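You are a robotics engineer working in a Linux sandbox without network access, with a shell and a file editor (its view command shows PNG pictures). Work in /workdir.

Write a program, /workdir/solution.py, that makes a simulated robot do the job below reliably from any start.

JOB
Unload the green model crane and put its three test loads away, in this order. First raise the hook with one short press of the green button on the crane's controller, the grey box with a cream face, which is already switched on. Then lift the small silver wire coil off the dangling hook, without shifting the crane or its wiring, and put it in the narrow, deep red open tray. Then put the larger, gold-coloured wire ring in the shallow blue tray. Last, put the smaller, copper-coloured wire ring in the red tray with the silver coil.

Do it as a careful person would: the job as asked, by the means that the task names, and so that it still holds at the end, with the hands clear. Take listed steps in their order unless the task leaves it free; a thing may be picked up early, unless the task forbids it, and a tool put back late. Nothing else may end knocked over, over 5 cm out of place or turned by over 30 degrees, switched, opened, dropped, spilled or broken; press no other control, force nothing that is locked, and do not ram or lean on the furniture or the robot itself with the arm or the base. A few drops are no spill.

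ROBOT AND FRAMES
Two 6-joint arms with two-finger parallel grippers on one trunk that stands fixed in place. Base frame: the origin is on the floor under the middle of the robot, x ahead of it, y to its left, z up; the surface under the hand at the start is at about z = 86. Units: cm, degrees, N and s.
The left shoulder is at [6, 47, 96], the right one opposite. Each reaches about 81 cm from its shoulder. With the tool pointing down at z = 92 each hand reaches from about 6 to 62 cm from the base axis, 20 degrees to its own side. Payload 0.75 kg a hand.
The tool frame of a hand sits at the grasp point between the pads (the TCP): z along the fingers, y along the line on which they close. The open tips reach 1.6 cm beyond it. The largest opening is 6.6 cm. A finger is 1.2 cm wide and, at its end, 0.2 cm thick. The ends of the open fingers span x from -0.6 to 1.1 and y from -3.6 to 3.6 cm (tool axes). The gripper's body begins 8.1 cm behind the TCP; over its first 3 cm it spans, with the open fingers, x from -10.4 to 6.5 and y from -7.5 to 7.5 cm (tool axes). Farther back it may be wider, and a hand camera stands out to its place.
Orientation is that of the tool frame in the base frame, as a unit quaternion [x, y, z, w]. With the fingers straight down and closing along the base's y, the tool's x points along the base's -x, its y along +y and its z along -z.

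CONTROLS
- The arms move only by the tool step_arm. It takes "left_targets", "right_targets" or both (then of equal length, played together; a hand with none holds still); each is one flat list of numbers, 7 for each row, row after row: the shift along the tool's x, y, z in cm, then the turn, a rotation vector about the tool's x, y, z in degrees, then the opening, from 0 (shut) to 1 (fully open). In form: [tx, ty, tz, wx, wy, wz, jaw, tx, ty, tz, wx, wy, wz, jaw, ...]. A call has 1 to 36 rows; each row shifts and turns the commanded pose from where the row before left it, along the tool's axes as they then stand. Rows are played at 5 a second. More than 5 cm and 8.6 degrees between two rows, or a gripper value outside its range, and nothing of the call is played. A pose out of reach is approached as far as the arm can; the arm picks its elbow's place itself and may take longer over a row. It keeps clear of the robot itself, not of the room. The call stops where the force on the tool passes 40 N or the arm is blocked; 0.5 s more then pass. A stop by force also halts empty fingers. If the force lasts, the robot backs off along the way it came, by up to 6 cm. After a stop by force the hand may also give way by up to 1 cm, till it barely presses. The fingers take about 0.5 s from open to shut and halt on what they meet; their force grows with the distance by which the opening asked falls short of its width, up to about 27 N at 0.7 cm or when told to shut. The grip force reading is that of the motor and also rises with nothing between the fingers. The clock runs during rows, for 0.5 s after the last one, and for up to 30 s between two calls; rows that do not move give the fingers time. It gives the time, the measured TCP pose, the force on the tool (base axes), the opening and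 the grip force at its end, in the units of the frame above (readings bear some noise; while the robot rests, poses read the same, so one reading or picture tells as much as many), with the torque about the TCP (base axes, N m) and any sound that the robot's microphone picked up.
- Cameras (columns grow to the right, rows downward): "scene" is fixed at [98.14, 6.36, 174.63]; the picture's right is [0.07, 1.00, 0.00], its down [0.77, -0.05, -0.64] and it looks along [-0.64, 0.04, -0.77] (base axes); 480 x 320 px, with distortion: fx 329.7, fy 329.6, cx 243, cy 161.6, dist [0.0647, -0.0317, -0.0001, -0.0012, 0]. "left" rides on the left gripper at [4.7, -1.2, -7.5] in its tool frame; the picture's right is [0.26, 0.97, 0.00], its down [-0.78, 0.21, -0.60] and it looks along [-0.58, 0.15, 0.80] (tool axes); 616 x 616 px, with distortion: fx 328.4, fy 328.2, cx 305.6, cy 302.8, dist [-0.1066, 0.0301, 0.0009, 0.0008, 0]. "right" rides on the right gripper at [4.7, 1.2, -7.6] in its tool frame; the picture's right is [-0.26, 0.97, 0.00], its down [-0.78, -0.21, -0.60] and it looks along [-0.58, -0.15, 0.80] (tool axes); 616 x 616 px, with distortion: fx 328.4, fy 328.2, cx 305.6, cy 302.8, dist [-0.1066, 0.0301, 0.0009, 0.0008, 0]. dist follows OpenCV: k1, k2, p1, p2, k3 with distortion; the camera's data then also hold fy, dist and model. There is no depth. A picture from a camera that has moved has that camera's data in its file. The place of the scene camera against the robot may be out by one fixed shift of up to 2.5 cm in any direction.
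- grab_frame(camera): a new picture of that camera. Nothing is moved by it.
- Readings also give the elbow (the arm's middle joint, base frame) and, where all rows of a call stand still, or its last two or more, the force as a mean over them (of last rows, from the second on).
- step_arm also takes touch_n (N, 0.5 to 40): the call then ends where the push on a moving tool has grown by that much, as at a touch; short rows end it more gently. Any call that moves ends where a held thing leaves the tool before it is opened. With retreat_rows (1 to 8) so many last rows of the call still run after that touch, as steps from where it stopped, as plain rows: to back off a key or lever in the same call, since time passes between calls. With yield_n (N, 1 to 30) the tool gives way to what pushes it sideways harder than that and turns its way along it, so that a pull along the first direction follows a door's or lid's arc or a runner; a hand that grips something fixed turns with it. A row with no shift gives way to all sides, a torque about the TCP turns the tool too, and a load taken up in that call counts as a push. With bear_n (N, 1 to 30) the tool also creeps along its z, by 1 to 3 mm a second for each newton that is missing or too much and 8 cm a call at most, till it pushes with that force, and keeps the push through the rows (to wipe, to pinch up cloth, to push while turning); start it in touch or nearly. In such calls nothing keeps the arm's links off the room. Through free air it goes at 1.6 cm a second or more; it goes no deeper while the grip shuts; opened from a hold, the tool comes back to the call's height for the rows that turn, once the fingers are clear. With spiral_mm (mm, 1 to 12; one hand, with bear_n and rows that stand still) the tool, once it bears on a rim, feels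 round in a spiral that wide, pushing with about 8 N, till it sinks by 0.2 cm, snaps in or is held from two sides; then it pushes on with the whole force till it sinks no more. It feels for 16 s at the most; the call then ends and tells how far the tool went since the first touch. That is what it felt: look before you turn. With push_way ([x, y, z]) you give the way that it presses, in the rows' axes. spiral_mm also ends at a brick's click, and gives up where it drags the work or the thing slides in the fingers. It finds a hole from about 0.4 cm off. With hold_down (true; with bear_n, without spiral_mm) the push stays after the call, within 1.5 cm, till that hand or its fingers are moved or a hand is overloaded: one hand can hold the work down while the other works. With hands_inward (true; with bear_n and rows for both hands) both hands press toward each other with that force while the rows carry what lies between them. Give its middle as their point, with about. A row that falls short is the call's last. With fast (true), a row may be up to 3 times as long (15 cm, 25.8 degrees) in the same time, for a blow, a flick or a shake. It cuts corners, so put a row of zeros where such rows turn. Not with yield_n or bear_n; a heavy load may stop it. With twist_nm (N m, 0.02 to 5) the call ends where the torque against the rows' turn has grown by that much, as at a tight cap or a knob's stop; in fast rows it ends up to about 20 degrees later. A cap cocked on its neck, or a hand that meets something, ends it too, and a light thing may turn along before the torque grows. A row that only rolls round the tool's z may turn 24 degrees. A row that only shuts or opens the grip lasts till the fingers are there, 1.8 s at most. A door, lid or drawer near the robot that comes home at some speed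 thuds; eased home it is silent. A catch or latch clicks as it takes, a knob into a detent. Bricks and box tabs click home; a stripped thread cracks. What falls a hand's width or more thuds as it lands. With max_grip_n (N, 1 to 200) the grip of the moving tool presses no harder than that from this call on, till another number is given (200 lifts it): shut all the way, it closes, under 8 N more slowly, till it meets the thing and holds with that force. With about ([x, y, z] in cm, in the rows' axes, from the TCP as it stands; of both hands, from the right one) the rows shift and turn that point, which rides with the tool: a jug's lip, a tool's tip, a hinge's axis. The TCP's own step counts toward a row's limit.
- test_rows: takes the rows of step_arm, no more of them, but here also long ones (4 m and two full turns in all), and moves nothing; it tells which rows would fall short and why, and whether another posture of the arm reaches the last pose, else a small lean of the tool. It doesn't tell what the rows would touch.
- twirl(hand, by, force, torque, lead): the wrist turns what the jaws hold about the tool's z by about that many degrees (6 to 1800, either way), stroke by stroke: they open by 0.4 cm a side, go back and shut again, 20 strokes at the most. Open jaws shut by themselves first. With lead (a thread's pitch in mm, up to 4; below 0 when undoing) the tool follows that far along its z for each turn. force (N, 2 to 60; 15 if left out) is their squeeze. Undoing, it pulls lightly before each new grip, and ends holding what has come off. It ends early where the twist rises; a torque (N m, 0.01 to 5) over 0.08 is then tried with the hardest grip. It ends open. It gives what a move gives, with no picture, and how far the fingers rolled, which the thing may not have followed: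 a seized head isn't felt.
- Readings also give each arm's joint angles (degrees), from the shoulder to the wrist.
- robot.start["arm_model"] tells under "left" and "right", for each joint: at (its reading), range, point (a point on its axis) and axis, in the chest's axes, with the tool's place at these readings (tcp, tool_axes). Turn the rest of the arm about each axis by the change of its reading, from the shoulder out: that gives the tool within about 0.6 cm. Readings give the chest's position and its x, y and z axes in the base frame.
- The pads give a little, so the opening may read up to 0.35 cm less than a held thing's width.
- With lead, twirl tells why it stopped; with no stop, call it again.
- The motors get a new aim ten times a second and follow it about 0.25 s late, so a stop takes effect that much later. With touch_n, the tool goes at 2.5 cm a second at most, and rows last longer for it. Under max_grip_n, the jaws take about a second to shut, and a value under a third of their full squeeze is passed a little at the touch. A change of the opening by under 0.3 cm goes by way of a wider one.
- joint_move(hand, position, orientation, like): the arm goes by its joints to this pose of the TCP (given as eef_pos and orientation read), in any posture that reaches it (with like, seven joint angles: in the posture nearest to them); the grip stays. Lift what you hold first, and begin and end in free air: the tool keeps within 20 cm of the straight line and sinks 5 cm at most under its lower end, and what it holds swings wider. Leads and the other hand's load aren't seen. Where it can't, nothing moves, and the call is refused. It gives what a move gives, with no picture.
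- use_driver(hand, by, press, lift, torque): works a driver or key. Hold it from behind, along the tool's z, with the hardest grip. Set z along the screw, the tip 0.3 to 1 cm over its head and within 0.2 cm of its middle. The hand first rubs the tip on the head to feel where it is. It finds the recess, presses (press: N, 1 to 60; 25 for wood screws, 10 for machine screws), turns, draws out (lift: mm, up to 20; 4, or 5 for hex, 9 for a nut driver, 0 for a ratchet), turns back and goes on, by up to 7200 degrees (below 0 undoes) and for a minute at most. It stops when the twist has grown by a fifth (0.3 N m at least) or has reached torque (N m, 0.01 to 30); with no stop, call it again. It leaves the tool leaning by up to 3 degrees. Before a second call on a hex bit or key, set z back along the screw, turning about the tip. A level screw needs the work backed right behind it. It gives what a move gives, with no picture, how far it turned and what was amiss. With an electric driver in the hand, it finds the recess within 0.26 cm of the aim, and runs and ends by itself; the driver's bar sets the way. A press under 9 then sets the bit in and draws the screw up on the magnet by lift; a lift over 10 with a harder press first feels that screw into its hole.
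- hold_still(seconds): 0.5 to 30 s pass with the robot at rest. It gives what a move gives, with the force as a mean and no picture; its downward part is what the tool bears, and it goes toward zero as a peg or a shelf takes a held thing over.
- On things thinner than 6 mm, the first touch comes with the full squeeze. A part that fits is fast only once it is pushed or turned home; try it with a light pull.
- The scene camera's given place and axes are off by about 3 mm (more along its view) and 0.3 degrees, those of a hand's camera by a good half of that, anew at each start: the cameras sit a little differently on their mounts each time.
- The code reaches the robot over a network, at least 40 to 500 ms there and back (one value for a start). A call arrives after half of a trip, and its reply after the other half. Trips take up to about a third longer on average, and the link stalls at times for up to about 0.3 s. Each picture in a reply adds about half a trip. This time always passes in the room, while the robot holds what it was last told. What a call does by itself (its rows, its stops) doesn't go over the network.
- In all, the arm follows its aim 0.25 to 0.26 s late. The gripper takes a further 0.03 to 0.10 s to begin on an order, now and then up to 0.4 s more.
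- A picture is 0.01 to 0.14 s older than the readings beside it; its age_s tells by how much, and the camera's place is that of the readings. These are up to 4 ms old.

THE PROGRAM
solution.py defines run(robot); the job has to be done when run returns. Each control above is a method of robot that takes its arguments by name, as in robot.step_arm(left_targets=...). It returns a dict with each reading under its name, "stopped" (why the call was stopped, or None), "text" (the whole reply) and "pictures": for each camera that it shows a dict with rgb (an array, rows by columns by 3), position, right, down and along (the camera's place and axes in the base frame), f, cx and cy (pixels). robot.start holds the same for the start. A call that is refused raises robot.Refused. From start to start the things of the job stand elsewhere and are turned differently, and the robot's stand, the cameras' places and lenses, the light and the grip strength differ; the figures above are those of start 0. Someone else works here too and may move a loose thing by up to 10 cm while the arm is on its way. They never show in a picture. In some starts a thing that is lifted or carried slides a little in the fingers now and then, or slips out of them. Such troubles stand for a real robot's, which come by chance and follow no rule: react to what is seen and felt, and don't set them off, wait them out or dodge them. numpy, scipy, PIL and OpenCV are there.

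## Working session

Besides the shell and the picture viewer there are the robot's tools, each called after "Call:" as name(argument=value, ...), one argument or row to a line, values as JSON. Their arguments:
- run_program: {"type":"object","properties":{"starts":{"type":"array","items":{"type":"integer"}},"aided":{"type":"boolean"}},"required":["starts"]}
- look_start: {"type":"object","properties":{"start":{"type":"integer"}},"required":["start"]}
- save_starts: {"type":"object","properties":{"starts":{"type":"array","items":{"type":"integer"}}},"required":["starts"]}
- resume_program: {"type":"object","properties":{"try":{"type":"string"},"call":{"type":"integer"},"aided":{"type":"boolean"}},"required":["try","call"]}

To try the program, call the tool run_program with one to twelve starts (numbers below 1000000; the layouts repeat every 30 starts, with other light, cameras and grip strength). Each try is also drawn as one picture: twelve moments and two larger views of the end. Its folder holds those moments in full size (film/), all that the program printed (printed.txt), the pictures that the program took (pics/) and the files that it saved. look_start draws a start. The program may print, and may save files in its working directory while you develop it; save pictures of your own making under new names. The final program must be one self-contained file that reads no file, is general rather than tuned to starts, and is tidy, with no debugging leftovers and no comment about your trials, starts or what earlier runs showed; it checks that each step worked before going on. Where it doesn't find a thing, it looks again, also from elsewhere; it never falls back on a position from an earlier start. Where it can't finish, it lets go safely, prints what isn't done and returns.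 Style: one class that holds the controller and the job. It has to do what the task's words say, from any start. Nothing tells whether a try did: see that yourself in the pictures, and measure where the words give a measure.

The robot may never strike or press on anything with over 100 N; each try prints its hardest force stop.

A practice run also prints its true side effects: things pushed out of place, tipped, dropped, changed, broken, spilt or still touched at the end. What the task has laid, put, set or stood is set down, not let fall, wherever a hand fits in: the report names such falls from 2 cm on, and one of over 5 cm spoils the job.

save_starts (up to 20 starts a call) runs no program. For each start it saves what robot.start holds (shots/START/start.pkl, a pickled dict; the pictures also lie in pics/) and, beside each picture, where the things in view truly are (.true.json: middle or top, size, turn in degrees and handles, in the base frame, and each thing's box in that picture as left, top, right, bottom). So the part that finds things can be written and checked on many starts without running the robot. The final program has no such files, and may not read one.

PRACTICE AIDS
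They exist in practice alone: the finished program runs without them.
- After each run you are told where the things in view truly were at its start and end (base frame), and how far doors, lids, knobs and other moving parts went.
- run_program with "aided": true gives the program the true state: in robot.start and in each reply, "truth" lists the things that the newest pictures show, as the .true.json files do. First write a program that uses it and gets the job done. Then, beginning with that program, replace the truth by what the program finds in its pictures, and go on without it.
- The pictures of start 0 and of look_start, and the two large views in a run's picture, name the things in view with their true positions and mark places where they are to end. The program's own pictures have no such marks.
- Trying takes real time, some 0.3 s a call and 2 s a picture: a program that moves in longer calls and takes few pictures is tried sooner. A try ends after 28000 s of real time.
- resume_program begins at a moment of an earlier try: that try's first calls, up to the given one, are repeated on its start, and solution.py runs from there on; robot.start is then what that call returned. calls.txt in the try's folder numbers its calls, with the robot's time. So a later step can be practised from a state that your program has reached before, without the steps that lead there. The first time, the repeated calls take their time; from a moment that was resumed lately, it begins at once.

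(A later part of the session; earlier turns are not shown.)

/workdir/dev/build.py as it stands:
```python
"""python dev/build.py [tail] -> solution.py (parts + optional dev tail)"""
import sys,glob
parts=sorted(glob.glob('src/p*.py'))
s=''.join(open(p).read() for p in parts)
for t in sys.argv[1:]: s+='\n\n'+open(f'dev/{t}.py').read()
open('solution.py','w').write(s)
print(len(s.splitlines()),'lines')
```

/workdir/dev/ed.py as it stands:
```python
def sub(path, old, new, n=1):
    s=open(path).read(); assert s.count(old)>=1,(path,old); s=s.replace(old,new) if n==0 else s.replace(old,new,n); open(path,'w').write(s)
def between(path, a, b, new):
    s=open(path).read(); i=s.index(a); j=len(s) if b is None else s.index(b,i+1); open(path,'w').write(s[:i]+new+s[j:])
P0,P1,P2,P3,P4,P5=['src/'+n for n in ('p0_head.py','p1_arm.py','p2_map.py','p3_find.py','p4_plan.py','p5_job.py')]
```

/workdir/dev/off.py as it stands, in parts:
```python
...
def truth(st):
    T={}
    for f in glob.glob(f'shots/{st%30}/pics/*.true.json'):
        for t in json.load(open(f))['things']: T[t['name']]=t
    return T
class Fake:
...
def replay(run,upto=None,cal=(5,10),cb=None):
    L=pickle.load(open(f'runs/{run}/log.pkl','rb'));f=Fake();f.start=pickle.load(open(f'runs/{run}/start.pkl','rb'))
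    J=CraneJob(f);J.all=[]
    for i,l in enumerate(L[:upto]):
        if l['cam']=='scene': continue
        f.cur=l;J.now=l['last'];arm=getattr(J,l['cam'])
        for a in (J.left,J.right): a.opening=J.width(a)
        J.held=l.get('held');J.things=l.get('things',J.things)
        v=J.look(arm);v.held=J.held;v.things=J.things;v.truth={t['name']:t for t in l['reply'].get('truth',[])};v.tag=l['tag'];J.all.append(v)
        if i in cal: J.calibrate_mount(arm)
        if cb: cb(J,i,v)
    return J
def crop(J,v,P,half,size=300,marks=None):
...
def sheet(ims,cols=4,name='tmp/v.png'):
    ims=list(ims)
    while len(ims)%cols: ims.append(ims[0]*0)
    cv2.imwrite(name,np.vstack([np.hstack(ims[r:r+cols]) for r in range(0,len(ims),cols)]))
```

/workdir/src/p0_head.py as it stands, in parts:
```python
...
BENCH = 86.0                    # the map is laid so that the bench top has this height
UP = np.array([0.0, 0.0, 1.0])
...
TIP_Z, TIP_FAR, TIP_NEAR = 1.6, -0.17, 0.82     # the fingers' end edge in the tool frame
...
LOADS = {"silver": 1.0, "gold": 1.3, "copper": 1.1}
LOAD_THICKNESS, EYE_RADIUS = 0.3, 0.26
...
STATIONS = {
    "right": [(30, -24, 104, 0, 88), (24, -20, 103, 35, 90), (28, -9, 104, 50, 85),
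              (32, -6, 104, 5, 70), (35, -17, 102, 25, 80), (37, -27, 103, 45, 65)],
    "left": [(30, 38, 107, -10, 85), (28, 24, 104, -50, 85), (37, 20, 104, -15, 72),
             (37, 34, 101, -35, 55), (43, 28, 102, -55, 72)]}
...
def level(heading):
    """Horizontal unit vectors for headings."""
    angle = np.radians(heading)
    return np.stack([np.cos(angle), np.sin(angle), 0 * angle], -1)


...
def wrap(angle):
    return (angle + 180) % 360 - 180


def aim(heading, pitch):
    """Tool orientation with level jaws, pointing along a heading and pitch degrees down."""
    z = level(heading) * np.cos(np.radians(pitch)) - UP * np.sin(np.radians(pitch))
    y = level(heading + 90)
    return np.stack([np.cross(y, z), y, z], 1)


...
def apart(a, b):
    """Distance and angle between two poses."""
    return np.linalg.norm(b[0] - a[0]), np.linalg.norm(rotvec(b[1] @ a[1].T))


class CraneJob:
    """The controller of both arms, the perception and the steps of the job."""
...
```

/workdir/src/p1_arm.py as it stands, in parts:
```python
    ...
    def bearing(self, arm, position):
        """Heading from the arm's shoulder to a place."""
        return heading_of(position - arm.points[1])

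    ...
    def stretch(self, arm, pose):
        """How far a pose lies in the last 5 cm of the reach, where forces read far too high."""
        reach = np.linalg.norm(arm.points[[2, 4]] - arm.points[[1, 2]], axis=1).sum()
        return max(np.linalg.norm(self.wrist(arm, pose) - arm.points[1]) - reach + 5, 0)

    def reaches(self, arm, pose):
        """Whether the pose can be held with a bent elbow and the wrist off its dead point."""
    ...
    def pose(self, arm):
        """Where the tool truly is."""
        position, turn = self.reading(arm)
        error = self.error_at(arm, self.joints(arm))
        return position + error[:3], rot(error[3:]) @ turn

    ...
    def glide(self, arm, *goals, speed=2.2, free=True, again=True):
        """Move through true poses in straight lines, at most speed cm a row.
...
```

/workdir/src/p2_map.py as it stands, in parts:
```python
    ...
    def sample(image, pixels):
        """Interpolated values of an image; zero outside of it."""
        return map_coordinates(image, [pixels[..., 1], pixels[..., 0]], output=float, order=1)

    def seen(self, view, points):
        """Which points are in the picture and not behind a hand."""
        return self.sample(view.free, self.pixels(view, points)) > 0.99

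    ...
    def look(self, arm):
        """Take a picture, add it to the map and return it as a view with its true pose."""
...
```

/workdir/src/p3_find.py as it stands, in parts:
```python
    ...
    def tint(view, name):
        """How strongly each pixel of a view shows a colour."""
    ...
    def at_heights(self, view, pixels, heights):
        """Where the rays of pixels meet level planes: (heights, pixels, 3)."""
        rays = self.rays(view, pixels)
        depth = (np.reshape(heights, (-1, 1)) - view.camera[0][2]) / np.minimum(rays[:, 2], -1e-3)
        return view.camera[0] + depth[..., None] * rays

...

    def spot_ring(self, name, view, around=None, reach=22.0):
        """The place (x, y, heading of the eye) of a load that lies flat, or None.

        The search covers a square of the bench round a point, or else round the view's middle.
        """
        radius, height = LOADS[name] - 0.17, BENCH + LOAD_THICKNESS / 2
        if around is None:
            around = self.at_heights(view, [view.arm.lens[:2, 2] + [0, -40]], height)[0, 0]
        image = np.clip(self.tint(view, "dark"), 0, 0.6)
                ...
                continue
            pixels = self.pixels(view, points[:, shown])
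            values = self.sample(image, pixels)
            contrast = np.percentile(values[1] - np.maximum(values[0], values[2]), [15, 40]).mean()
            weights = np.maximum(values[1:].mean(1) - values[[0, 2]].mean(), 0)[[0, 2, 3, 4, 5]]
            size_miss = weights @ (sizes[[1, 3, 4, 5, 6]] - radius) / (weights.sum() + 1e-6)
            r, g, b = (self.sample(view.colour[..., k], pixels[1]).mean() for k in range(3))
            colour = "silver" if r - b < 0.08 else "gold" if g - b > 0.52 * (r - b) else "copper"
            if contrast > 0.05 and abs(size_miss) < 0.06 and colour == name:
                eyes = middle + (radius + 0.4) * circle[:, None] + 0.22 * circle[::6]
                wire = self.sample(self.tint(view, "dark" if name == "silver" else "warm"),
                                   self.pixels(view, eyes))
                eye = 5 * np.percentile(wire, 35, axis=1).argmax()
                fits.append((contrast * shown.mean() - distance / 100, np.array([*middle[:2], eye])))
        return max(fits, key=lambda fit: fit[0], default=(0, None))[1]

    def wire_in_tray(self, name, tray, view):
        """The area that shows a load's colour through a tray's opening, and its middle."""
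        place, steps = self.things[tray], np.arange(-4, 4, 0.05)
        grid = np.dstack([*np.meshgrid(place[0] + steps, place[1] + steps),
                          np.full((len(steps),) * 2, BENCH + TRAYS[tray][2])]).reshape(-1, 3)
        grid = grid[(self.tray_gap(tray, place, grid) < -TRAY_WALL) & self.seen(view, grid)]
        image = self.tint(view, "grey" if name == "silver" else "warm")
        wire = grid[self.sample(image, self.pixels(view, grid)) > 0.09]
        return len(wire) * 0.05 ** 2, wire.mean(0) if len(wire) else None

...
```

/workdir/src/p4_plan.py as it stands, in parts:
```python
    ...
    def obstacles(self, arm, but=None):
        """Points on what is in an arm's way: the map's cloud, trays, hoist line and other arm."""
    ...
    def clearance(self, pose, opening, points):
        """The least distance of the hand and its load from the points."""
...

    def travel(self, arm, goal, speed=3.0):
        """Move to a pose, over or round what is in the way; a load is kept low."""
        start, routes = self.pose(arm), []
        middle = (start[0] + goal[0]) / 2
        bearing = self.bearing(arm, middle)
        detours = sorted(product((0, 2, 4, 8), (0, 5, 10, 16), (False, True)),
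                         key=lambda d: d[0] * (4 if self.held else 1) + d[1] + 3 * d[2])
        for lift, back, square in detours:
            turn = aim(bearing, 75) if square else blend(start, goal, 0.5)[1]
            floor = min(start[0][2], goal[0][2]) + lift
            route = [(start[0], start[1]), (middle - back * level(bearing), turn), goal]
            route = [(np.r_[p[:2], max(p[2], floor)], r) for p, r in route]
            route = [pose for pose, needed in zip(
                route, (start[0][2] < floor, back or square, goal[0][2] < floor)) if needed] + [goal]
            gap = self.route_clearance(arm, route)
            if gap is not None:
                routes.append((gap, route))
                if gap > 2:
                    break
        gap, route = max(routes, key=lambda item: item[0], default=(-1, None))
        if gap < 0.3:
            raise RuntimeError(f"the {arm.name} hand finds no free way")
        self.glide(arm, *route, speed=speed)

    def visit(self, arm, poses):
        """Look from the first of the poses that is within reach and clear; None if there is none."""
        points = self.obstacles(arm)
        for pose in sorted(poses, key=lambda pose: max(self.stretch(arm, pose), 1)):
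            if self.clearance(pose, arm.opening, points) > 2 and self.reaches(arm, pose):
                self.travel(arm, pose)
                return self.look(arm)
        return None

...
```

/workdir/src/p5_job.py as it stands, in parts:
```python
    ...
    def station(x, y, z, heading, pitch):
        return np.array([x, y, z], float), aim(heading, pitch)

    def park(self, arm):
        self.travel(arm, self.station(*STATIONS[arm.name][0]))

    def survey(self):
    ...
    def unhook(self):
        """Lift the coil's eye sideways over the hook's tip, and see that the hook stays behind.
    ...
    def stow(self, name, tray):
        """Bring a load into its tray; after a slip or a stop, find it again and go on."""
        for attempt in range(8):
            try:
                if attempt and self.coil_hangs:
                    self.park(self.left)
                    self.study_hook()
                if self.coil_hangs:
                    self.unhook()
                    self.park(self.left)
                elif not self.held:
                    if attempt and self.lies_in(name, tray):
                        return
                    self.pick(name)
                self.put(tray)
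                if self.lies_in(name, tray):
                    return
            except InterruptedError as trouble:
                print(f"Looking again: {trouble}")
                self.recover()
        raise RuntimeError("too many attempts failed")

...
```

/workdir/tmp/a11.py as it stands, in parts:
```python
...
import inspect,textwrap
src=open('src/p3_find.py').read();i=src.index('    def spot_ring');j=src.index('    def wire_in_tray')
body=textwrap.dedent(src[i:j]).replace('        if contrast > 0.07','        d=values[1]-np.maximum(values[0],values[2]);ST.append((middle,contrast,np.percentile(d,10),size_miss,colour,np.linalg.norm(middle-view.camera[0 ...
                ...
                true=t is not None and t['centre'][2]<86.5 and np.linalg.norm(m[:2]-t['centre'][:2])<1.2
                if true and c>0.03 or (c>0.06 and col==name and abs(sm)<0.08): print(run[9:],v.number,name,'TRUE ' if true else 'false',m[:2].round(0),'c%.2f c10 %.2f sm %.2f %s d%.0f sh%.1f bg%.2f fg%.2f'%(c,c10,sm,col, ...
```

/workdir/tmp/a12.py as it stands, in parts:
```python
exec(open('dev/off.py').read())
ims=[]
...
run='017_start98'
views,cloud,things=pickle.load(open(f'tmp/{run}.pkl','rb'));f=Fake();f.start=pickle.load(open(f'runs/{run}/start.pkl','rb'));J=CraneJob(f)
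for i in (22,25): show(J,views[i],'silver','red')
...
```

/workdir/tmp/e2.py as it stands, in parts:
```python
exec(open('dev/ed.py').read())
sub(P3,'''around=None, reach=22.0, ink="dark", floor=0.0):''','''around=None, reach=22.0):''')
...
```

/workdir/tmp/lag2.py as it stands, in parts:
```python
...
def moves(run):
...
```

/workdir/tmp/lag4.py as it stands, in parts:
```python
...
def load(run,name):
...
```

```bash
cd /workdir; cat > tmp/e3.py <<'EOF'
exec(open('dev/ed.py').read())
sub(P4,'''    def travel(self, arm, goal, speed=3.0):
        """Move to a pose, over or round what is in the way; a load is kept low."""''','''    def route(self, arm, goal):
        """Poses that lead to a goal over or round what is in the way, or None; a load is kept low."""''')
sub(P4,'''        if gap < 0.3:
            raise RuntimeError(f"the {arm.name} hand finds no free way")
        self.glide(arm, *route, speed=speed)
''','''        return route if gap > 0.3 else None

    def travel(self, arm, goal, speed=3.0):
        route = self.route(arm, goal)
        if route is None:
            raise RuntimeError(f"the {arm.name} hand finds no free way")
        self.glide(arm, *route, speed=speed)
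''')
sub(P4,'''                self.travel(arm, pose)
                return self.look(arm)
''','''                route = self.route(arm, pose)
                if route:
                    self.glide(arm, *route, speed=3.0)
                    return self.look(arm)
''')
sub(P5,'''        self.travel(arm, self.station(*STATIONS[arm.name][0]))
''','''        goal = self.station(*STATIONS[arm.name][0])
        if apart(self.pose(arm), goal)[0] > 3:
            self.travel(arm, goal)
''')
sub(P5,'''                    self.unhook()
                    self.park(self.left)
                elif not self.held:
''','''                    self.unhook()
                self.park(self.left)
                if not self.held:
''')
EOF
python tmp/e3.py; python dev/build.py rec slip ex9
```

```text
1494 lines
```

Call:
run_program(
  starts=[94,97,99],
  aided=true,
)

```text
start 94: the program ran to its end; ended at 323 s after 156 calls; force stops 0; side effects: none; picture: runs/019_start94/film.png
truly, at the start (base frame, cm): hook up button middle [54.2, 15.0, 90.3], slid to -0.0 (shut 0.0, open 0.3); solder coil middle [62.3, -5.5, 91.7], turned -118.0 degrees; small red tray middle [52.3, -7.3, 87.0], turned -82.0 degrees; brass wire coil middle [42.7, -22.0, 86.2], turned -90.0 degrees; blue load tray middle [31.3, -6.7, 86.4], turned 0.0 degrees; copper wire coil middle [47.7, -12.0, 86.2], turned -90.0 degrees; blue shop towel middle [37.3, 61.3, 86.1]; crane controller plug middle [55.3, 69.0, 90.3], turned -90.0 degrees; crane controller cord middle [51.7, 50.1, 87.0]; hoist line middle [62.3, -5.5, 96.3], slid to 0.0 (shut -4.4, open 6.9); crane hook middle [62.3, -5.5, 93.7], turned to -0.0 degrees (shut -100.0, open 100.0); connector box middle [60.2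, -5.9, 88.0], turned -85.0 degrees; soldering iron rest middle [67.1, 54.0, 88.3], turned -90.0 degrees; steel rule middle [62.3, -16.7, 86.0], turned -77.0 degrees; crane boom middle [67.0, -10.4, 95.2], turned to -0.0 degrees (shut 0.0, open 360.0); control cable middle [56.7, 2.3, 86.3]
truly, at the end (base frame, cm): hook up button middle [54.2, 15.0, 90.3], slid to -0.0 (shut 0.0, open 0.3); solder coil middle [52.5, -7.0, 86.6], turned -51.0 degrees; small red tray middle [52.3, -7.3, 87.0], turned -82.0 degrees; brass wire coil middle [31.0, -7.0, 86.6], turned -60.0 degrees; blue load tray middle [31.3, -6.7, 86.4], turned 0.0 degrees; copper wire coil middle [52.8, -7.6, 86.8], turned -39.0 degrees; crane controller cord middle [51.7, 50.1, 87.0]; blue shop towel middle [37.3, 61.3, 86.1]; swing left button middle [54.2, 22.4, 90.3], slid to -0.0 (shut 0.0, open 0.3); swing right button middle [54.2, 19.4, 90.3], slid to -0.0 (shut 0.0, open 0.3); crane power switch middle [57.9, 22.1, 90.3], turned to 12.0 degrees (shut -12.0, open 12.0); practice circuit board middle [61.8, 37.0, 86.5], turned -90.0 degrees; crane controller middle [55.8, 17.2, 88.0], turned -90.0 degrees; steel rule middle [62.3, -16.7, 86.0], turned -77.0 degrees; hoist line middle [62.3, -5.4, 97.4], slid to -1.05 (shut -4.4, open 6.9); hook down button middle [54.2, 12.0, 90.3], slid to -0.0 (shut 0.0, open 0.3)
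truly, parts that move: hook up button slides from 0 (shut) to 3 (open) mm: -0 at the start, -0 to -0 on the way, -0 at the end; hoist line slides from -44 (shut) to 69 (open) mm: 0 at the start, -10.5 to 0 on the way, -10.5 at the end; crane hook turns from -100 (shut) to 100 (open) degrees: -0 at the start, -0.9 to 1 on the way, 1 at the end; crane boom turns from 0 (shut) to 360 (open) degrees: -0 at the start, -0 to -0 on the way, 0 at the end; swing left button slides from 0 (shut) to 3 (open) mm: -0 at the start, -0 to -0 on the way, -0 at the end; swing right button slides from 0 (shut) to 3 (open) mm: -0 at the start, -0 to -0 on the way, -0 at the end; crane power switch turns from -12 (shut) to 12 (open) degrees: 12 at the start, 12 to 12 on the way, 12 at the end; hook down button slides from 0 (shut) to 3 (open) mm: -0 at the start, -0 to -0 on the way, -0 at the end
PLAN ('silver', 'unhook', 1, 0.9) /workdir/runs/019_start94
Looking again: emulated: the held thing left the tool
Looking again: the right hand did not arrive

start 97: the program ran to its end; ended at 191 s after 84 calls; force stops 0; side effects: none; picture: runs/019_start97/film.png
truly, at the start (base frame, cm): hook up button middle [49.2, 15.0, 90.3], slid to -0.0 (shut 0.0, open 0.3); solder coil middle [57.3, -5.5, 91.7], turned -118.0 degrees; small red tray middle [46.3, -3.1, 87.0], turned 20.0 degrees; brass wire coil middle [37.7, -22.0, 86.2], turned -90.0 degrees; blue load tray middle [30.5, -16.8, 86.4], turned 177.0 degrees; copper wire coil middle [42.7, -12.0, 86.2], turned -90.0 degrees; crane controller plug middle [50.3, 69.0, 90.3], turned -90.0 degrees; blue shop towel middle [32.3, 61.3, 86.1]; crane controller cord middle [46.7, 50.1, 87.0]; connector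 box middle [55.2, -5.9, 88.0], turned -85.0 degrees; soldering iron rest middle [62.1, 54.0, 88.3], turned -90.0 degrees; crane boom middle [62.0, -10.4, 95.2], turned to -0.0 degrees (shut 0.0, open 360.0); steel rule middle [57.3, -16.7, 86.0], turned -77.0 degrees; soldering iron middle [62.6, 54.0, 89.7], turned 180.0 degrees; solder reel middle [68.0, 66.0, 87.4], turned -90.0 degrees; model crane middle [61.4, -12.0, 89.8], turned -90.0 degrees
truly, at the end (base frame, cm): hook up button middle [49.2, 15.0, 90.3], slid to -0.0 (shut 0.0, open 0.3); solder coil middle [55.1, -9.8, 86.2], turned -118.0 degrees; small red tray middle [46.3, -3.1, 87.0], turned 20.0 degrees; brass wire coil middle [37.7, -22.0, 86.2], turned -90.0 degrees; blue load tray middle [30.5, -16.8, 86.4], turned 177.0 degrees; copper wire coil middle [42.7, -12.0, 86.2], turned -90.0 degrees; crane controller cord middle [46.7, 50.1, 87.0]; swing left button middle [49.2, 22.4, 90.3], slid to -0.0 (shut 0.0, open 0.3); swing right button middle [49.2, 19.4, 90.3], slid to -0.0 (shut 0.0, open 0.3); hoist line middle [57.4, -5.5, 98.5], slid to -0.84 (shut -3.0, open 4.6); crane power switch middle [52.9, 22.1, 90.3], turned to 12.0 degrees (shut -12.0, open 12.0); steel rule middle [57.3, -16.7, 86.0], turned -77.0 degrees; hoist line middle [57.4, -5.5, 97.6], slid to -1.26 (shut -4.4, open 6.9); crane hook middle [57.4, -5.5, 95.0], turned to 2.5 degrees (shut -100.0, open 100.0); connector box middle [55.2, -5.9, 88.0], turned -85.0 degrees; crane boom middle [62.0, -10.4, 95.2], turned to 0.0 degrees (shut 0.0, open 360.0)
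truly, parts that move: hook up button slides from 0 (shut) to 3 (open) mm: -0 at the start, -0 to -0 on the way, -0 at the end; crane boom turns from 0 (shut) to 360 (open) degrees: -0 at the start, -0 to -0 on the way, 0 at the end; swing left button slides from 0 (shut) to 3 (open) mm: -0 at the start, -0 to -0 on the way, -0 at the end; swing right button slides from 0 (shut) to 3 (open) mm: -0 at the start, -0 to -0 on the way, -0 at the end; crane power switch turns from -12 (shut) to 12 (open) degrees: 12 at the start, 12 to 12 on the way, 12 at the end; hook down button slides from 0 (shut) to 3 (open) mm: -0 at the start, -0 to -0 on the way, -0 at the end; speed dial turns from -60 (shut) to 60 (open) degrees: -0 at the start, -0 to -0 on the way, -0 at the end; hoist line slides from -44 (shut) to 69 (open) mm: 0 at the start, -12.6 to 0 on the way, -12.6 at the end
PLAN ('silver', 'unhook', 1, 0.9) /workdir/runs/019_start97
Looking again: emulated: the held thing left the tool
Stopping: the right arm cannot reach [54.8 -9.  98. ]. Not done: put the silver load in the red tray; put the gold load in the blue tray; put the copper load in the red tray

start 99: the program ran to its end; ended at 345 s after 169 calls; force stops 0; side effects: none; picture: runs/019_start99/film.png
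truly, at the start (base frame, cm): hook up button middle [54.2, 15.0, 90.3], slid to -0.0 (shut 0.0, open 0.3); solder coil middle [62.3, -5.5, 91.7], turned -118.0 degrees; small red tray middle [50.0, -5.6, 87.0], turned -136.0 degrees; brass wire coil middle [42.7, -22.0, 86.2], turned -90.0 degrees; blue load tray middle [31.2, -0.3, 86.4], turned -87.0 degrees; copper wire coil middle [47.7, -12.0, 86.2], turned -90.0 degrees; hook down button middle [54.2, 12.0, 90.3], slid to -0.0 (shut 0.0, open 0.3); hoist line middle [62.3, -5.5, 96.3], slid to 0.0 (shut -4.4, open 6.9); swing right button middle [54.2, 19.4, 90.3], slid to -0.0 (shut 0.0, open 0.3); crane hook middle [62.3, -5.5, 93.7], turned to -0.0 degrees (shut -100.0, open 100.0); swing left button middle [54.2, 22.4, 90.3], slid to -0.0 (shut 0.0, open 0.3); connector box middle [60.2, -5.9, 88.0], turned -85.0 degrees; speed dial middle [57.7, 12.5, 90.7], turned to -0.0 degrees (shut -60.0, open 60.0); crane controller middle [55.8, 17.2, 88.0], turned -90.0 degrees; steel rule middle [62.3, -16.7, 86.0], turned -77.0 degrees; control cable middle [56.7, 2.3, 86.3]
truly, at the end (base frame, cm): hook up button middle [54.2, 15.0, 90.3], slid to -0.0 (shut 0.0, open 0.3); solder coil middle [49.9, -5.6, 86.6], turned -62.0 degrees; small red tray middle [49.9, -5.7, 87.0], turned -136.0 degrees; brass wire coil middle [31.1, -0.1, 86.6], turned -122.0 degrees; blue load tray middle [31.2, -0.3, 86.4], turned -87.0 degrees; copper wire coil middle [49.7, -5.7, 86.9], turned -97.0 degrees; crane controller cord middle [51.7, 50.1, 87.0]; blue shop towel middle [37.3, 61.3, 86.1]; swing left button middle [54.2, 22.4, 90.3], slid to -0.0 (shut 0.0, open 0.3); swing right button middle [54.2, 19.4,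 90.3], slid to -0.0 (shut 0.0, open 0.3); crane power switch middle [57.9, 22.1, 90.3], turned to 12.0 degrees (shut -12.0, open 12.0); steel rule middle [61.9, -16.4, 86.0], turned -77.0 degrees; hoist line middle [62.3, -5.4, 97.6], slid to -1.33 (shut -4.4, open 6.9); crane controller middle [55.8, 17.2, 88.0], turned -90.0 degrees; crane hook middle [62.3, -5.4, 95.0], turned to 2.9 degrees (shut -100.0, open 100.0); connector box middle [60.7, -5.7, 88.0], turned -86.0 degrees
truly, parts that move: hook up button slides from 0 (shut) to 3 (open) mm: -0 at the start, -0 to -0 on the way, -0 at the end; hook down button slides from 0 (shut) to 3 (open) mm: -0 at the start, -0 to -0 on the way, -0 at the end; hoist line slides from -44 (shut) to 69 (open) mm: 0 at the start, -13.3 to 0 on the way, -13.3 at the end; swing right button slides from 0 (shut) to 3 (open) mm: -0 at the start, -0 to -0 on the way, -0 at the end; crane hook turns from -100 (shut) to 100 (open) degrees: -0 at the start, -0 to 2.9 on the way, 2.9 at the end; swing left button slides from 0 (shut) to 3 (open) mm: -0 at the start, -0 to -0 on the way, -0 at the end; speed dial turns from -60 (shut) to 60 (open) degrees: -0 at the start, -0 to -0 on the way, -0 at the end; crane power switch turns from -12 (shut) to 12 (open) degrees: 12 at the start, 12 to 12 on the way, 12 at the end
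PLAN ('silver', 'unhook', 1, 0.9) /workdir/runs/019_start99
Looking again: emulated: the held thing left the tool
Looking again: stopped in row 4 (right hand): the held thing left the tool; the commanded pose is now the measured one
Looking again: the silver load is not in the fingers
```

```bash
cd /workdir; for s in 94 97 99; do echo == $s; grep -v "^ \|^Trace" runs/019_start$s/notes.txt | tail -n +8 | head -22| cut -c1-130; grep -E "line [0-9]+, in" runs/019_start$s/notes.txt | sed 's/.*line//' | tr '\n' ' '; done
```

```text
== 94
120 22 PRINT Looking again: emulated: the held thing left the tool
122 22 lost [59.14 -8.56 93.58] 0.01
133 23 located red [ 52.56  -6.48 188.26]
133 23 in tray silver 0.0 None
137 24 located silver [ 58.16  -7.98 155.  ]
146 25 pick silver [ 58.16  -7.98 155.  ] [ 58.16  -7.9  175.  ] 3.4
162 25 PRINT Looking again: the right hand did not arrive
171 26 located red [ 52.55  -6.53 188.04]
171 26 in tray silver 0.0 None
176 27 located silver [ 58.19  -8.   155.  ]
182 28 pick silver [ 58.19  -8.   155.  ] [ 58.27  -7.92 175.  ] 3.4
189 28 touch [ 0.1  -0.    0.01]
193 28 grip silver 1.8
195 28 grip silver 1.8
195 28 release 0.29 [52.46 -5.94 89.47] [  4.2  -21.58  59.3 ]
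202 28 grip silver 1.8
202 29 tray [ 52.56  -6.5  188.04] [ 52.63  -6.55 189.  ]
212 29 grip silver 1.8
212 29 release at [ 0.01 -0.04 -0.09]
224 31 located red [52.61 -6.52  8.38]
224 31 in tray silver 1.43 -1.61
224 31 PRINT Done: put the silver load in the red tray
== 97
145 22 PRINT Looking again: emulated: the held thing left the tool
147 22 lost [53.65 -9.86 93.84] 0.0
159 23 located red [ 46.19  -3.69 109.73]
159 23 in tray silver 0.0 None
183 28 fail Traceback (most recent call last):
RuntimeError: the right arm cannot reach [54.8 -9.  98. ]

183 28 PRINT Stopping: the right arm cannot reach [54.8 -9.  98. ]. Not done: put the silver load in the red tray; put the gold lo
 1418, in run  1381, in stow  1289, in pick  1091, in locate  1084, in views_of  1073, in look_down  947, in visit  288, in glide  240, in joints_for == 99
122 22 PRINT Looking again: emulated: the held thing left the tool
123 22 lost [58.57 -9.07 93.91] 0.05
134 23 located red [ 49.75  -5.44 134.1 ]
134 23 in tray silver 0.0 None
139 24 located silver [ 57.5   -8.59 155.  ]
147 25 pick silver [ 57.5   -8.59 155.  ] [ 57.5   -8.51 155.  ] 3.4
155 25 touch [ 0.05 -0.02  0.02]
158 25 grip silver 1.76
159 25 PRINT Looking again: stopped in row 4 (right hand): the held thing left the tool; the commanded pose is now the measured on
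161 25 lost [57.44 -8.34 87.32] 0.02
169 26 located red [ 49.76  -5.44 134.12]
169 26 in tray silver 0.0 None
174 27 located silver [57.94 -8.17 80.  ]
181 28 pick silver [57.94 -8.17 80.  ] [57.94 -8.25 90.  ] 3.4
188 28 touch [0.01 0.04 0.05]
192 28 grip silver 0.53
192 28 PRINT Looking again: the silver load is not in the fingers
194 28 lost [58.01 -8.3  86.18] 0.53
202 29 located red [ 49.74  -5.42 133.94]
202 29 in tray silver 0.0 None
207 30 located silver [58.49 -7.61 85.  ]
213 31 pick silver [58.49 -7.61 85.  ] [58.57 -7.61 95.  ] 3.4
```

```bash
cd /workdir; cat > tmp/picks.py <<'EOF'
import sys,glob,re,pickle,numpy as np
from scipy.spatial.transform import Rotation as R
rows=[]
for p in sys.argv[1:]:
  for d in sorted(glob.glob(f'runs/{p}_start*')):
    try: M=pickle.load(open(d+'/moves.pkl','rb'))
    except Exception: continue
    L=open(d+'/notes.txt').read().splitlines()
    names=[l.split()[3] for i,l in enumerate(L[:-1]) if l.split()[2:3]==['pick'] and L[i+1].split()[2:3]==['touch']]
    k=0
    for i,(tag,kw,rep) in enumerate(M):
        if tag=='touch' and 'max_grip_n' in kw:
            z=R.from_quat(rep['right_orientation']).as_matrix()[:,2]
            nxt=[m for m in M[i+1:i+12] if m[2]['stopped']]
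            rows.append((names[k] if k<len(names) else '?',rep['right_gripper_width'],np.degrees(np.arcsin(-z[2])),rep['right_grip_force'],d[5:],rep['right_eef_pos'][:2],(nxt[0][2]['stopped'][:14] if nxt else '')));k+=1
for n in ('gold','copper','silver'):
    r=sorted([x for x in rows if x[0]==n],key=lambda x:x[1])
    print(n,len(r),'widths',[round(x[1],2) for x in r])
    print('  pitches',[round(x[2]) for x in r])
    for x in r:
        if x[-1]: print('   ',x)
EOF
python tmp/picks.py 011 012 013 014 015 016 017 018 019
```

```text
gold 43 widths [2.4, 2.41, 2.43, 2.43, 2.43, 2.43, 2.43, 2.43, 2.43, 2.44, 2.44, 2.44, 2.45, 2.45, 2.45, 2.45, 2.45, 2.45, 2.45, 2.45, 2.45, 2.45, 2.45, 2.45, 2.45, 2.45, 2.45, 2.46, 2.46, 2.46, 2.46, 2.46, 2.46, 2.46, 2.46, 2.46, 2.46, 2.46, 2.47, 2.47, 2.48, 2.48, 2.51]
  pitches [78, 88, 87, 85, 87, 89, 89, 89, 89, 87, 89, 86, 87, 88, 87, 87, 89, 88, 88, 89, 87, 86, 88, 88, 88, 87, 88, 86, 86, 89, 89, 89, 86, 89, 87, 88, 87, 86, 88, 89, 87, 87, 89]
    ('gold', 2.4, np.float64(78.2455413589339), 9.1, '013_start54', [38.36, -17.78], 'stopped in row')
copper 42 widths [1.96, 2.0, 2.02, 2.03, 2.03, 2.03, 2.03, 2.04, 2.04, 2.04, 2.04, 2.04, 2.04, 2.05, 2.05, 2.05, 2.05, 2.05, 2.05, 2.05, 2.05, 2.05, 2.05, 2.05, 2.05, 2.06, 2.06, 2.06, 2.06, 2.06, 2.07, 2.07, 2.07, 2.07, 2.07, 2.07, 2.07, 2.07, 2.08, 2.09, 2.09, 2.09]
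  pitches [66, 66, 89, 88, 89, 89, 86, 89, 85, 86, 86, 87, 88, 87, 90, 87, 88, 88, 89, 89, 87, 85, 87, 88, 87, 88, 89, 87, 89, 89, 86, 88, 89, 87, 87, 86, 86, 87, 87, 87, 89, 89]
    ('copper', 1.96, np.float64(66.10917916140784), 8.7, '016_start93', [42.78, -16.89], 'stopped in row')
    ('copper', 2.03, np.float64(88.96256148654335), 9.4, '014_start46', [43.31, -7.01], 'stopped in row')
    ('copper', 2.07, np.float64(87.04160952406892), 8.5, '015_start83', [43.03, -11.22], 'stopped in row')
    ('copper', 2.07, np.float64(86.10732544295601), 7.6, '016_start100', [47.98, -16.09], 'stopped in row')
silver 8 widths [0.29, 0.53, 1.76, 1.8, 1.81, 1.82, 1.83, 1.88]
  pitches [54, 53, 54, 54, 65, 54, 53, 64]
    ('silver', 1.76, np.float64(54.13867208981433), 9.3, '019_start99', [57.31, -8.98], 'stopped in row')
    ('silver', 1.81, np.float64(65.30935461269966), 8.8, '017_start98', [54.74, -14.4], 'stopped in row')
```

```bash
cd /workdir; cat > tmp/a13.py <<'EOF'
exec(open('dev/off.py').read())
from multiprocessing import Pool
def job(a):
    run,name=a
    L=open(f'runs/{run}/notes.txt').read().splitlines()
    n=[int(l.split()[1]) for l in L if l.split()[2:4]==['located',name]][0]
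    J=replay(run,n);J.held=None
    place=J.spot_ring(name,J.views[-1]);arm=J.right;points=J.obstacles(arm);middle=np.r_[place[:2],BENCH];bearing=J.bearing(arm,middle);out=[f'{run} {name} {place} {J.things}']
    for pitch in (90,78,66):
        o=[]
        for heading,play in product(range(-120,121,8),(1.4,0.7)):
            turn, opening = aim(bearing + heading, pitch), 2 * LOADS[name] + play
            tip = np.array([0.33 if pitch == 90 else TIP_NEAR - 0.2, 0, TIP_Z])
            position = middle - turn @ tip
            position[2] = BENCH - (turn @ [TIP_NEAR, 0, TIP_Z])[2]
            eye = abs(wrap(2 * (bearing + heading + 90 - place[2]))) / 2
            gap = min(J.clearance((position + lift * UP, turn), opening, points) for lift in (0, 2))
            ok=J.reaches(arm,(position,turn)) and J.reaches(arm,(position+3.5*UP,turn))
            if eye>44: o.append((round(gap,2),heading,play,round(eye),round(J.stretch(arm,(position,turn)),1),ok))
        out.append(f'{pitch} {[tuple(float(y) for y in x) for x in sorted(o)[::-1][:3]]}')
    return '\n'.join(out)
with Pool(2) as p: print('\n'.join(p.map(job,[('016_start93','copper'),('013_start54','gold')])))
EOF
nproc; time python tmp/a13.py; grep -l . runs/01[1-6]_start*/notes.txt | wc -l
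```

```text
2
016_start93 copper [ 42.93 -16.78 180.  ] {'red': array([ 40.5 ,  -1.78, 105.9 ]), 'blue': array([ 43.77, -11.72,  38.42]), 'gold': array([ 43.8 , -11.75,  38.39]), 'copper': array([ 42.85, -16.84, 180.  ]), 'block': array([ 57.22, -10.31,  94.83]), 'silver': array([ 40.55,  -1.79, 105.53])}
90 [(0.07, 0.0, 1.4, 51.0, 0.0, 1.0), (0.06, 0.0, 0.7, 51.0, 0.0, 1.0), (-0.02, 96.0, 0.7, 45.0, 0.0, 1.0)]
78 [(0.05, -80.0, 0.7, 49.0, 0.0, 1.0), (0.03, -40.0, 1.4, 89.0, 0.0, 1.0), (-0.01, 0.0, 1.4, 51.0, 0.0, 1.0)]
66 [(0.11, 0.0, 1.4, 51.0, 0.0, 1.0), (0.11, 0.0, 0.7, 51.0, 0.0, 1.0), (0.04, 96.0, 0.7, 45.0, 0.0, 1.0)]
013_start54 gold [ 38.15 -16.84 180.  ] {}
90 [(9.0, 120.0, 1.4, 73.0, 0.0, 1.0), (9.0, 120.0, 0.7, 73.0, 0.0, 1.0), (9.0, 112.0, 1.4, 65.0, 0.0, 1.0)]
78 [(9.0, 120.0, 1.4, 73.0, 0.0, 1.0), (9.0, 120.0, 0.7, 73.0, 0.0, 1.0), (9.0, 112.0, 1.4, 65.0, 0.0, 1.0)]
66 [(9.0, 120.0, 1.4, 73.0, 0.0, 1.0), (9.0, 120.0, 0.7, 73.0, 0.0, 1.0), (9.0, 112.0, 1.4, 65.0, 0.0, 1.0)]
41
real	0m40.764s
user	1m9.347s
sys	0m5.735s
```

```bash
cd /workdir; cat > tmp/a14.py <<'EOF'
exec(open('dev/off.py').read())
J=replay('019_start97')
pickle.dump((J.all[20:],J.cloud,J.things),open('tmp/019_start97.pkl','wb'))
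P=np.array([55.0,-10.4,86.15])
sheet([crop(J,v,P,5,300) for v in J.all[22:]],3)
EOF
python tmp/a14.py
```

```text
(no output)
```

View /workdir/tmp/v.png

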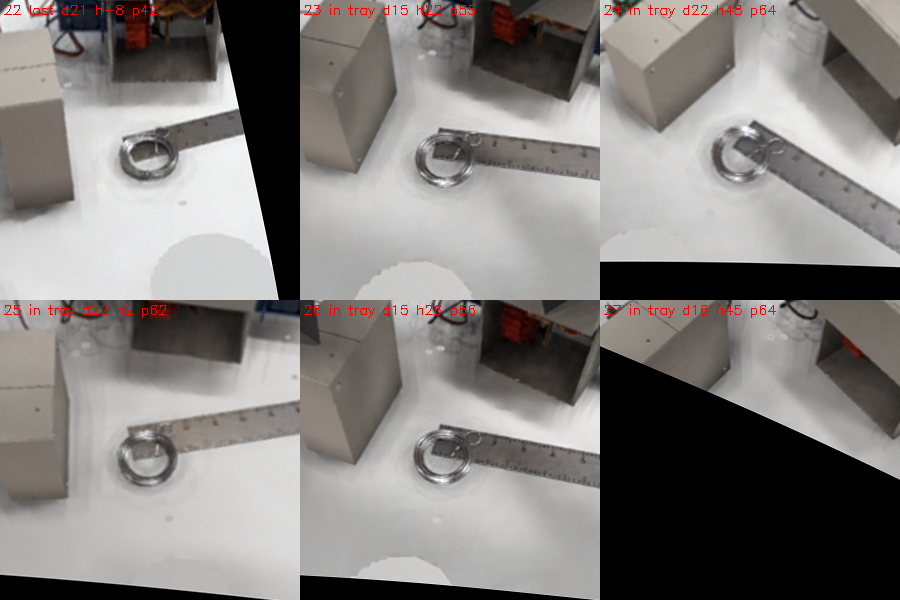

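```bash
cd /workdir; cat > tmp/a15.py <<'EOF'
exec(open('dev/off.py').read())
import textwrap
src=open('src/p3_find.py').read();i=src.index('    def spot_ring');j=src.index('    def wire_in_tray')
body=textwrap.dedent(src[i:j]).replace('        if contrast > 0.0','        d=values[1]-np.maximum(values[0],values[2]);ST.append((middle,np.percentile(d,[15,40,55]),size_miss,colour,distance))\n        if contrast > 0.0')
ST=[];exec(body);CraneJob.spot_ring=spot_ring
for run in ('019_start97',):
    views,cloud,things=pickle.load(open(f'tmp/{run}.pkl','rb'));f=Fake();f.start=pickle.load(open(f'runs/{run}/start.pkl','rb'));J=CraneJob(f)
    for v in views:
        ST.clear();J.spot_ring('silver',v)
        for m,c,sm,col,dist in ST:
            true=np.linalg.norm(m[:2]-[55,-10.4])<1
            if true or (c[2]>0.06 and col=='silver' and abs(sm)<0.08): print(v.number,'TRUE ' if true else 'false',m[:2].round(1),c,'sm %.2f %s d%.0f'%(sm,col,dist))
EOF
python tmp/a15.py
```

```text
22 TRUE  [ 54.4 -10.3] [0.   0.16 0.31] sm -0.05 silver d20
23 false [ 62.7 -17.2] [-0.15  0.    0.12] sm 0.07 silver d21
23 false [ 64.3 -18.3] [-0.15  0.08  0.25] sm 0.02 silver d22
23 TRUE  [ 54.6 -10.4] [-0.17  0.    0.  ] sm -0.02 silver d15
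23 false [64.5 -4.1] [-0.15  0.01  0.16] sm -0.01 silver d24
24 TRUE  [ 54.7 -10.3] [-0.2   0.01  0.08] sm -0.03 silver d22
24 false [59.9 -3.7] [-0.04  0.05  0.2 ] sm 0.02 silver d26
25 TRUE  [ 54.6 -10.3] [-0.04  0.1   0.2 ] sm -0.03 silver d22
25 false [ 62.3 -17.2] [0.   0.04 0.22] sm -0.03 silver d27
25 false [ 68.3 -24.2] [0.02 0.03 0.11] sm -0.01 silver d33
26 TRUE  [ 54.7 -10.3] [-0.21  0.    0.01] sm -0.02 silver d15
26 false [ 64.3 -18.2] [-0.22  0.04  0.19] sm 0.02 silver d21
26 false [64.6 -3.8] [-0.16 -0.01  0.13] sm -0.01 silver d23
26 TRUE  [ 55.2 -11.1] [-0.35 -0.05 -0.  ] sm -0.09 silver d15
27 false [61.2 -3. ] [-0.16  0.05  0.29] sm 0.01 silver d22
27 false [ 63.9 -18.2] [-0.33  0.01  0.1 ] sm -0.06 silver d21
27 false [63.2 -3.8] [-0.16  0.01  0.13] sm 0.01 silver d23
```

```bash
cd /workdir; cat > tmp/a16.py <<'EOF'
exec(open('dev/off.py').read())
def ringness(J,name,view):
    radius, height = LOADS[name] - 0.17, BENCH + LOAD_THICKNESS / 2
    around = J.at_heights(view, [view.arm.lens[:2, 2] + [0, -40]], height)[0, 0]
    steps = np.arange(-22, 22, 0.08)
    grid = np.dstack([*np.meshgrid(around[0] + steps, around[1] + steps), np.full((len(steps),) * 2, height)])
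    px=J.pixels(view, grid).astype(np.float32)
    plan = cv2.remap(J.tint(view,'dark'), px, None, cv2.INTER_LINEAR); free=cv2.remap(view.free.astype(np.float32),px,None,cv2.INTER_LINEAR)>0.99
    gy,gx=np.gradient(plan); g=(gx+1j*gy)**2; g=g/(np.abs(g)+0.02**2)*free
    y,x=np.mgrid[-24:25,-24:25]*0.08
    on=(np.abs(np.hypot(x,y)-radius)<0.24); k=on*np.exp(2j*np.arctan2(y,x))/on.sum()
    resp=cv2.filter2D(g.real.astype(np.float32),-1,k.real)+cv2.filter2D(g.imag.astype(np.float32),-1,k.imag)
    peaks=(resp==cv2.dilate(resp,np.ones((15,15))))&(resp>0.2)
    image=np.clip(J.tint(view,'dark'),0,0.6);circle=level(np.arange(0,360,5))
    for m,s in zip(grid[peaks],resp[peaks]):
        sizes = radius + np.array([-0.5, 0, 0.5, -0.2, -0.1, 0.1, 0.2]);points = m + sizes[:, None, None] * circle
        shown=J.seen(view, points).all(0);dist=np.linalg.norm(m-view.camera[0])
        if shown.mean()<0.8 or dist>36: continue
        pixels=J.pixels(view,points[:,shown]);values=J.sample(image,pixels);d=values[1]-np.maximum(values[0],values[2])
        weights = np.maximum(values[1:].mean(1) - values[[0, 2]].mean(), 0)[[0, 2, 3, 4, 5]]
        size_miss = weights @ (sizes[[1, 3, 4, 5, 6]] - radius) / (weights.sum() + 1e-6)
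        r, g_, b = (J.sample(view.colour[..., k], pixels[1]).mean() for k in range(3))
        colour = "silver" if r - b < 0.08 else "gold" if g_ - b > 0.52 * (r - b) else "copper"
        yield m,s/shown.mean(),np.percentile(d,[40,75]),(values[1]-values[[0,2]].mean(0)).mean(),size_miss,colour,dist
T={'silver':'solder coil','gold':'brass wire coil','copper':'copper wire coil'}
for run in ('019_start97','017_start94','017_start95','017_start97','017_start99','017_start98'):
    views,cloud,things=pickle.load(open(f'tmp/{run}.pkl','rb'));f=Fake();f.start=pickle.load(open(f'runs/{run}/start.pkl','rb'));J=CraneJob(f)
    for v in views:
        for name in T:
            t=v.truth.get(T[name])
            for m,s,c,cm,sm,col,dist in ringness(J,name,v):
                true=t is not None and t['centre'][2]<86.5 and np.linalg.norm(m[:2]-t['centre'][:2])<1.3
                if true or col==name: print(name,'TRUE ' if true else 'false','%.2f'%s,run[:3]+run[9:],v.number,m[:2].round(0),c,'cm%.2f sm %.2f %s d%.0f'%(cm,sm,col,dist))
EOF
python tmp/a16.py > tmp/o.txt; for n in silver gold copper; do for t in TRUE false; do echo "-- $n $t $(grep -c "^$n $t" tmp/o.txt)"; if [ $t = TRUE ]; then grep "^$n $t" tmp/o.txt | sort -k3,3n | head -9; else grep "^$n $t" tmp/o.txt | sort -k3,3nr | head -8; fi; done; done
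```

```text
-- silver TRUE 14
silver TRUE  0.24 01997 23 [ 54. -10.] [-0.12  0.04] cm0.05 sm -0.11 silver d15
silver TRUE  0.24 01997 23 [ 55. -10.] [-0.29 -0.  ] cm-0.07 sm -0.18 silver d15
silver TRUE  0.25 01997 26 [ 54. -10.] [0.04 0.18] cm0.16 sm -0.05 silver d14
silver TRUE  0.30 01997 24 [ 54. -10.] [-0.1   0.04] cm0.05 sm -0.12 silver d21
silver TRUE  0.33 01797 23 [53. -9.] [0.22 0.34] cm0.24 sm -0.03 silver d15
silver TRUE  0.40 01794 23 [58. -8.] [0.17 0.35] cm0.30 sm -0.03 silver d14
silver TRUE  0.43 01798 24 [ 55. -15.] [0.34 0.49] cm0.38 sm -0.01 silver d12
silver TRUE  0.43 01997 25 [ 54. -10.] [-0.05  0.2 ] cm0.14 sm -0.03 silver d22
silver TRUE  0.44 01798 26 [ 55. -15.] [0.34 0.42] cm0.34 sm -0.01 silver d14
-- silver false 1352
silver false 0.88 01799 1 [ 43. -22.] [-0.13 -0.  ] cm0.08 sm 0.14 silver d34
silver false 0.82 01797 2 [ 38. -22.] [-0.13  0.03] cm0.08 sm 0.14 silver d31
silver false 0.80 01797 3 [ 38. -22.] [-0.1   0.08] cm0.09 sm 0.14 silver d32
silver false 0.78 01799 2 [ 43. -22.] [-0.11  0.03] cm0.11 sm 0.14 silver d34
silver false 0.73 01795 0 [ 43. -22.] [-0.11  0.  ] cm0.06 sm 0.15 silver d31
silver false 0.71 01797 1 [ 38. -22.] [-0.1  -0.04] cm0.05 sm 0.15 silver d30
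silver false 0.70 01797 4 [ 38. -22.] [-0.08 -0.05] cm0.03 sm 0.16 silver d24
silver false 0.69 01799 23 [ 68. -16.] [0.06 0.47] cm0.29 sm 0.08 silver d22
-- gold TRUE 26
gold TRUE  0.66 01794 5 [ 43. -21.] [0.4  0.44] cm0.43 sm -0.01 gold d27
gold TRUE  0.68 01797 5 [ 38. -22.] [0.48 0.52] cm0.49 sm -0.01 gold d24
gold TRUE  0.69 01795 5 [ 43. -22.] [0.43 0.48] cm0.47 sm -0.01 gold d27
gold TRUE  0.71 01799 5 [ 43. -22.] [0.43 0.48] cm0.46 sm -0.01 gold d27
gold TRUE  0.76 01794 2 [ 43. -21.] [-0.06  0.45] cm0.26 sm -0.01 gold d32
gold TRUE  0.78 01797 2 [ 38. -22.] [0.46 0.52] cm0.50 sm -0.01 gold d31
gold TRUE  0.78 01799 2 [ 43. -22.] [0.   0.46] cm0.27 sm -0.02 gold d33
gold TRUE  0.79 01799 3 [ 43. -22.] [0.01 0.39] cm0.27 sm -0.03 gold d34
gold TRUE  0.80 01794 3 [ 44. -21.] [0.15 0.44] cm0.36 sm -0.03 gold d34
-- gold false 26
gold false 0.79 01797 8 [53. 10.] [-0.02  0.  ] cm0.13 sm -0.09 gold d35
gold false 0.71 01795 16 [57.  8.] [-0.14  0.  ] cm0.08 sm -0.12 gold d24
gold false 0.71 01798 16 [57.  1.] [-0.09  0.  ] cm0.09 sm -0.10 gold d25
gold false 0.70 01794 16 [57.  8.] [-0.1  0. ] cm0.10 sm -0.12 gold d25
gold false 0.70 01797 16 [52.  7.] [-0.09  0.  ] cm0.09 sm -0.12 gold d24
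gold false 0.70 01799 16 [56.  8.] [-0.12  0.  ] cm0.08 sm -0.12 gold d25
gold false 0.68 01798 17 [58.  3.] [-0.04  0.  ] cm0.10 sm -0.11 gold d21
gold false 0.66 01798 15 [60.  5.] [-0.01  0.  ] cm0.12 sm -0.08 gold d23
-- copper TRUE 22
copper TRUE  0.30 01798 3 [ 47. -17.] [0. 0.] cm0.09 sm -0.07 copper d33
copper TRUE  0.31 01798 2 [ 47. -17.] [0. 0.] cm0.09 sm -0.05 copper d34
copper TRUE  0.48 01798 2 [ 48. -17.] [0.   0.21] cm0.20 sm -0.08 copper d35
copper TRUE  0.56 01798 3 [ 48. -17.] [-0.    0.05] cm0.12 sm -0.10 copper d34
copper TRUE  0.62 01798 4 [ 48. -17.] [0.13 0.35] cm0.31 sm -0.03 copper d29
copper TRUE  0.70 01794 4 [ 48. -11.] [0.33 0.35] cm0.37 sm -0.01 copper d30
copper TRUE  0.70 01795 5 [ 48. -12.] [0.15 0.38] cm0.28 sm -0.01 copper d34
copper TRUE  0.71 01795 29 [ 48. -12.] [0.02 0.35] cm0.28 sm -0.02 copper d19
copper TRUE  0.73 01795 4 [ 48. -12.] [0.37 0.41] cm0.42 sm -0.01 copper d31
-- copper false 272
copper false 0.78 01798 0 [ 43. -27.] [0.14 0.4 ] cm0.26 sm 0.10 copper d31
copper false 0.71 01794 5 [ 49. -11.] [-0.07  0.28] cm0.19 sm -0.04 copper d35
copper false 0.46 01795 10 [62. 19.] [-0.  0.] cm0.11 sm -0.07 copper d35
copper false 0.46 01797 10 [57. 18.] [0. 0.] cm0.10 sm -0.09 copper d32
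copper false 0.46 01799 10 [62. 19.] [-0.  0.] cm0.09 sm -0.09 copper d35
copper false 0.46 01997 24 [ 67. -15.] [-0.32  0.36] cm0.09 sm 0.12 copper d27
copper false 0.45 01797 3 [48. -1.] [0. 0.] cm0.08 sm -0.07 copper d34
copper false 0.45 01997 25 [62. 12.] [-0.04  0.  ] cm0.07 sm -0.11 copper d34
```

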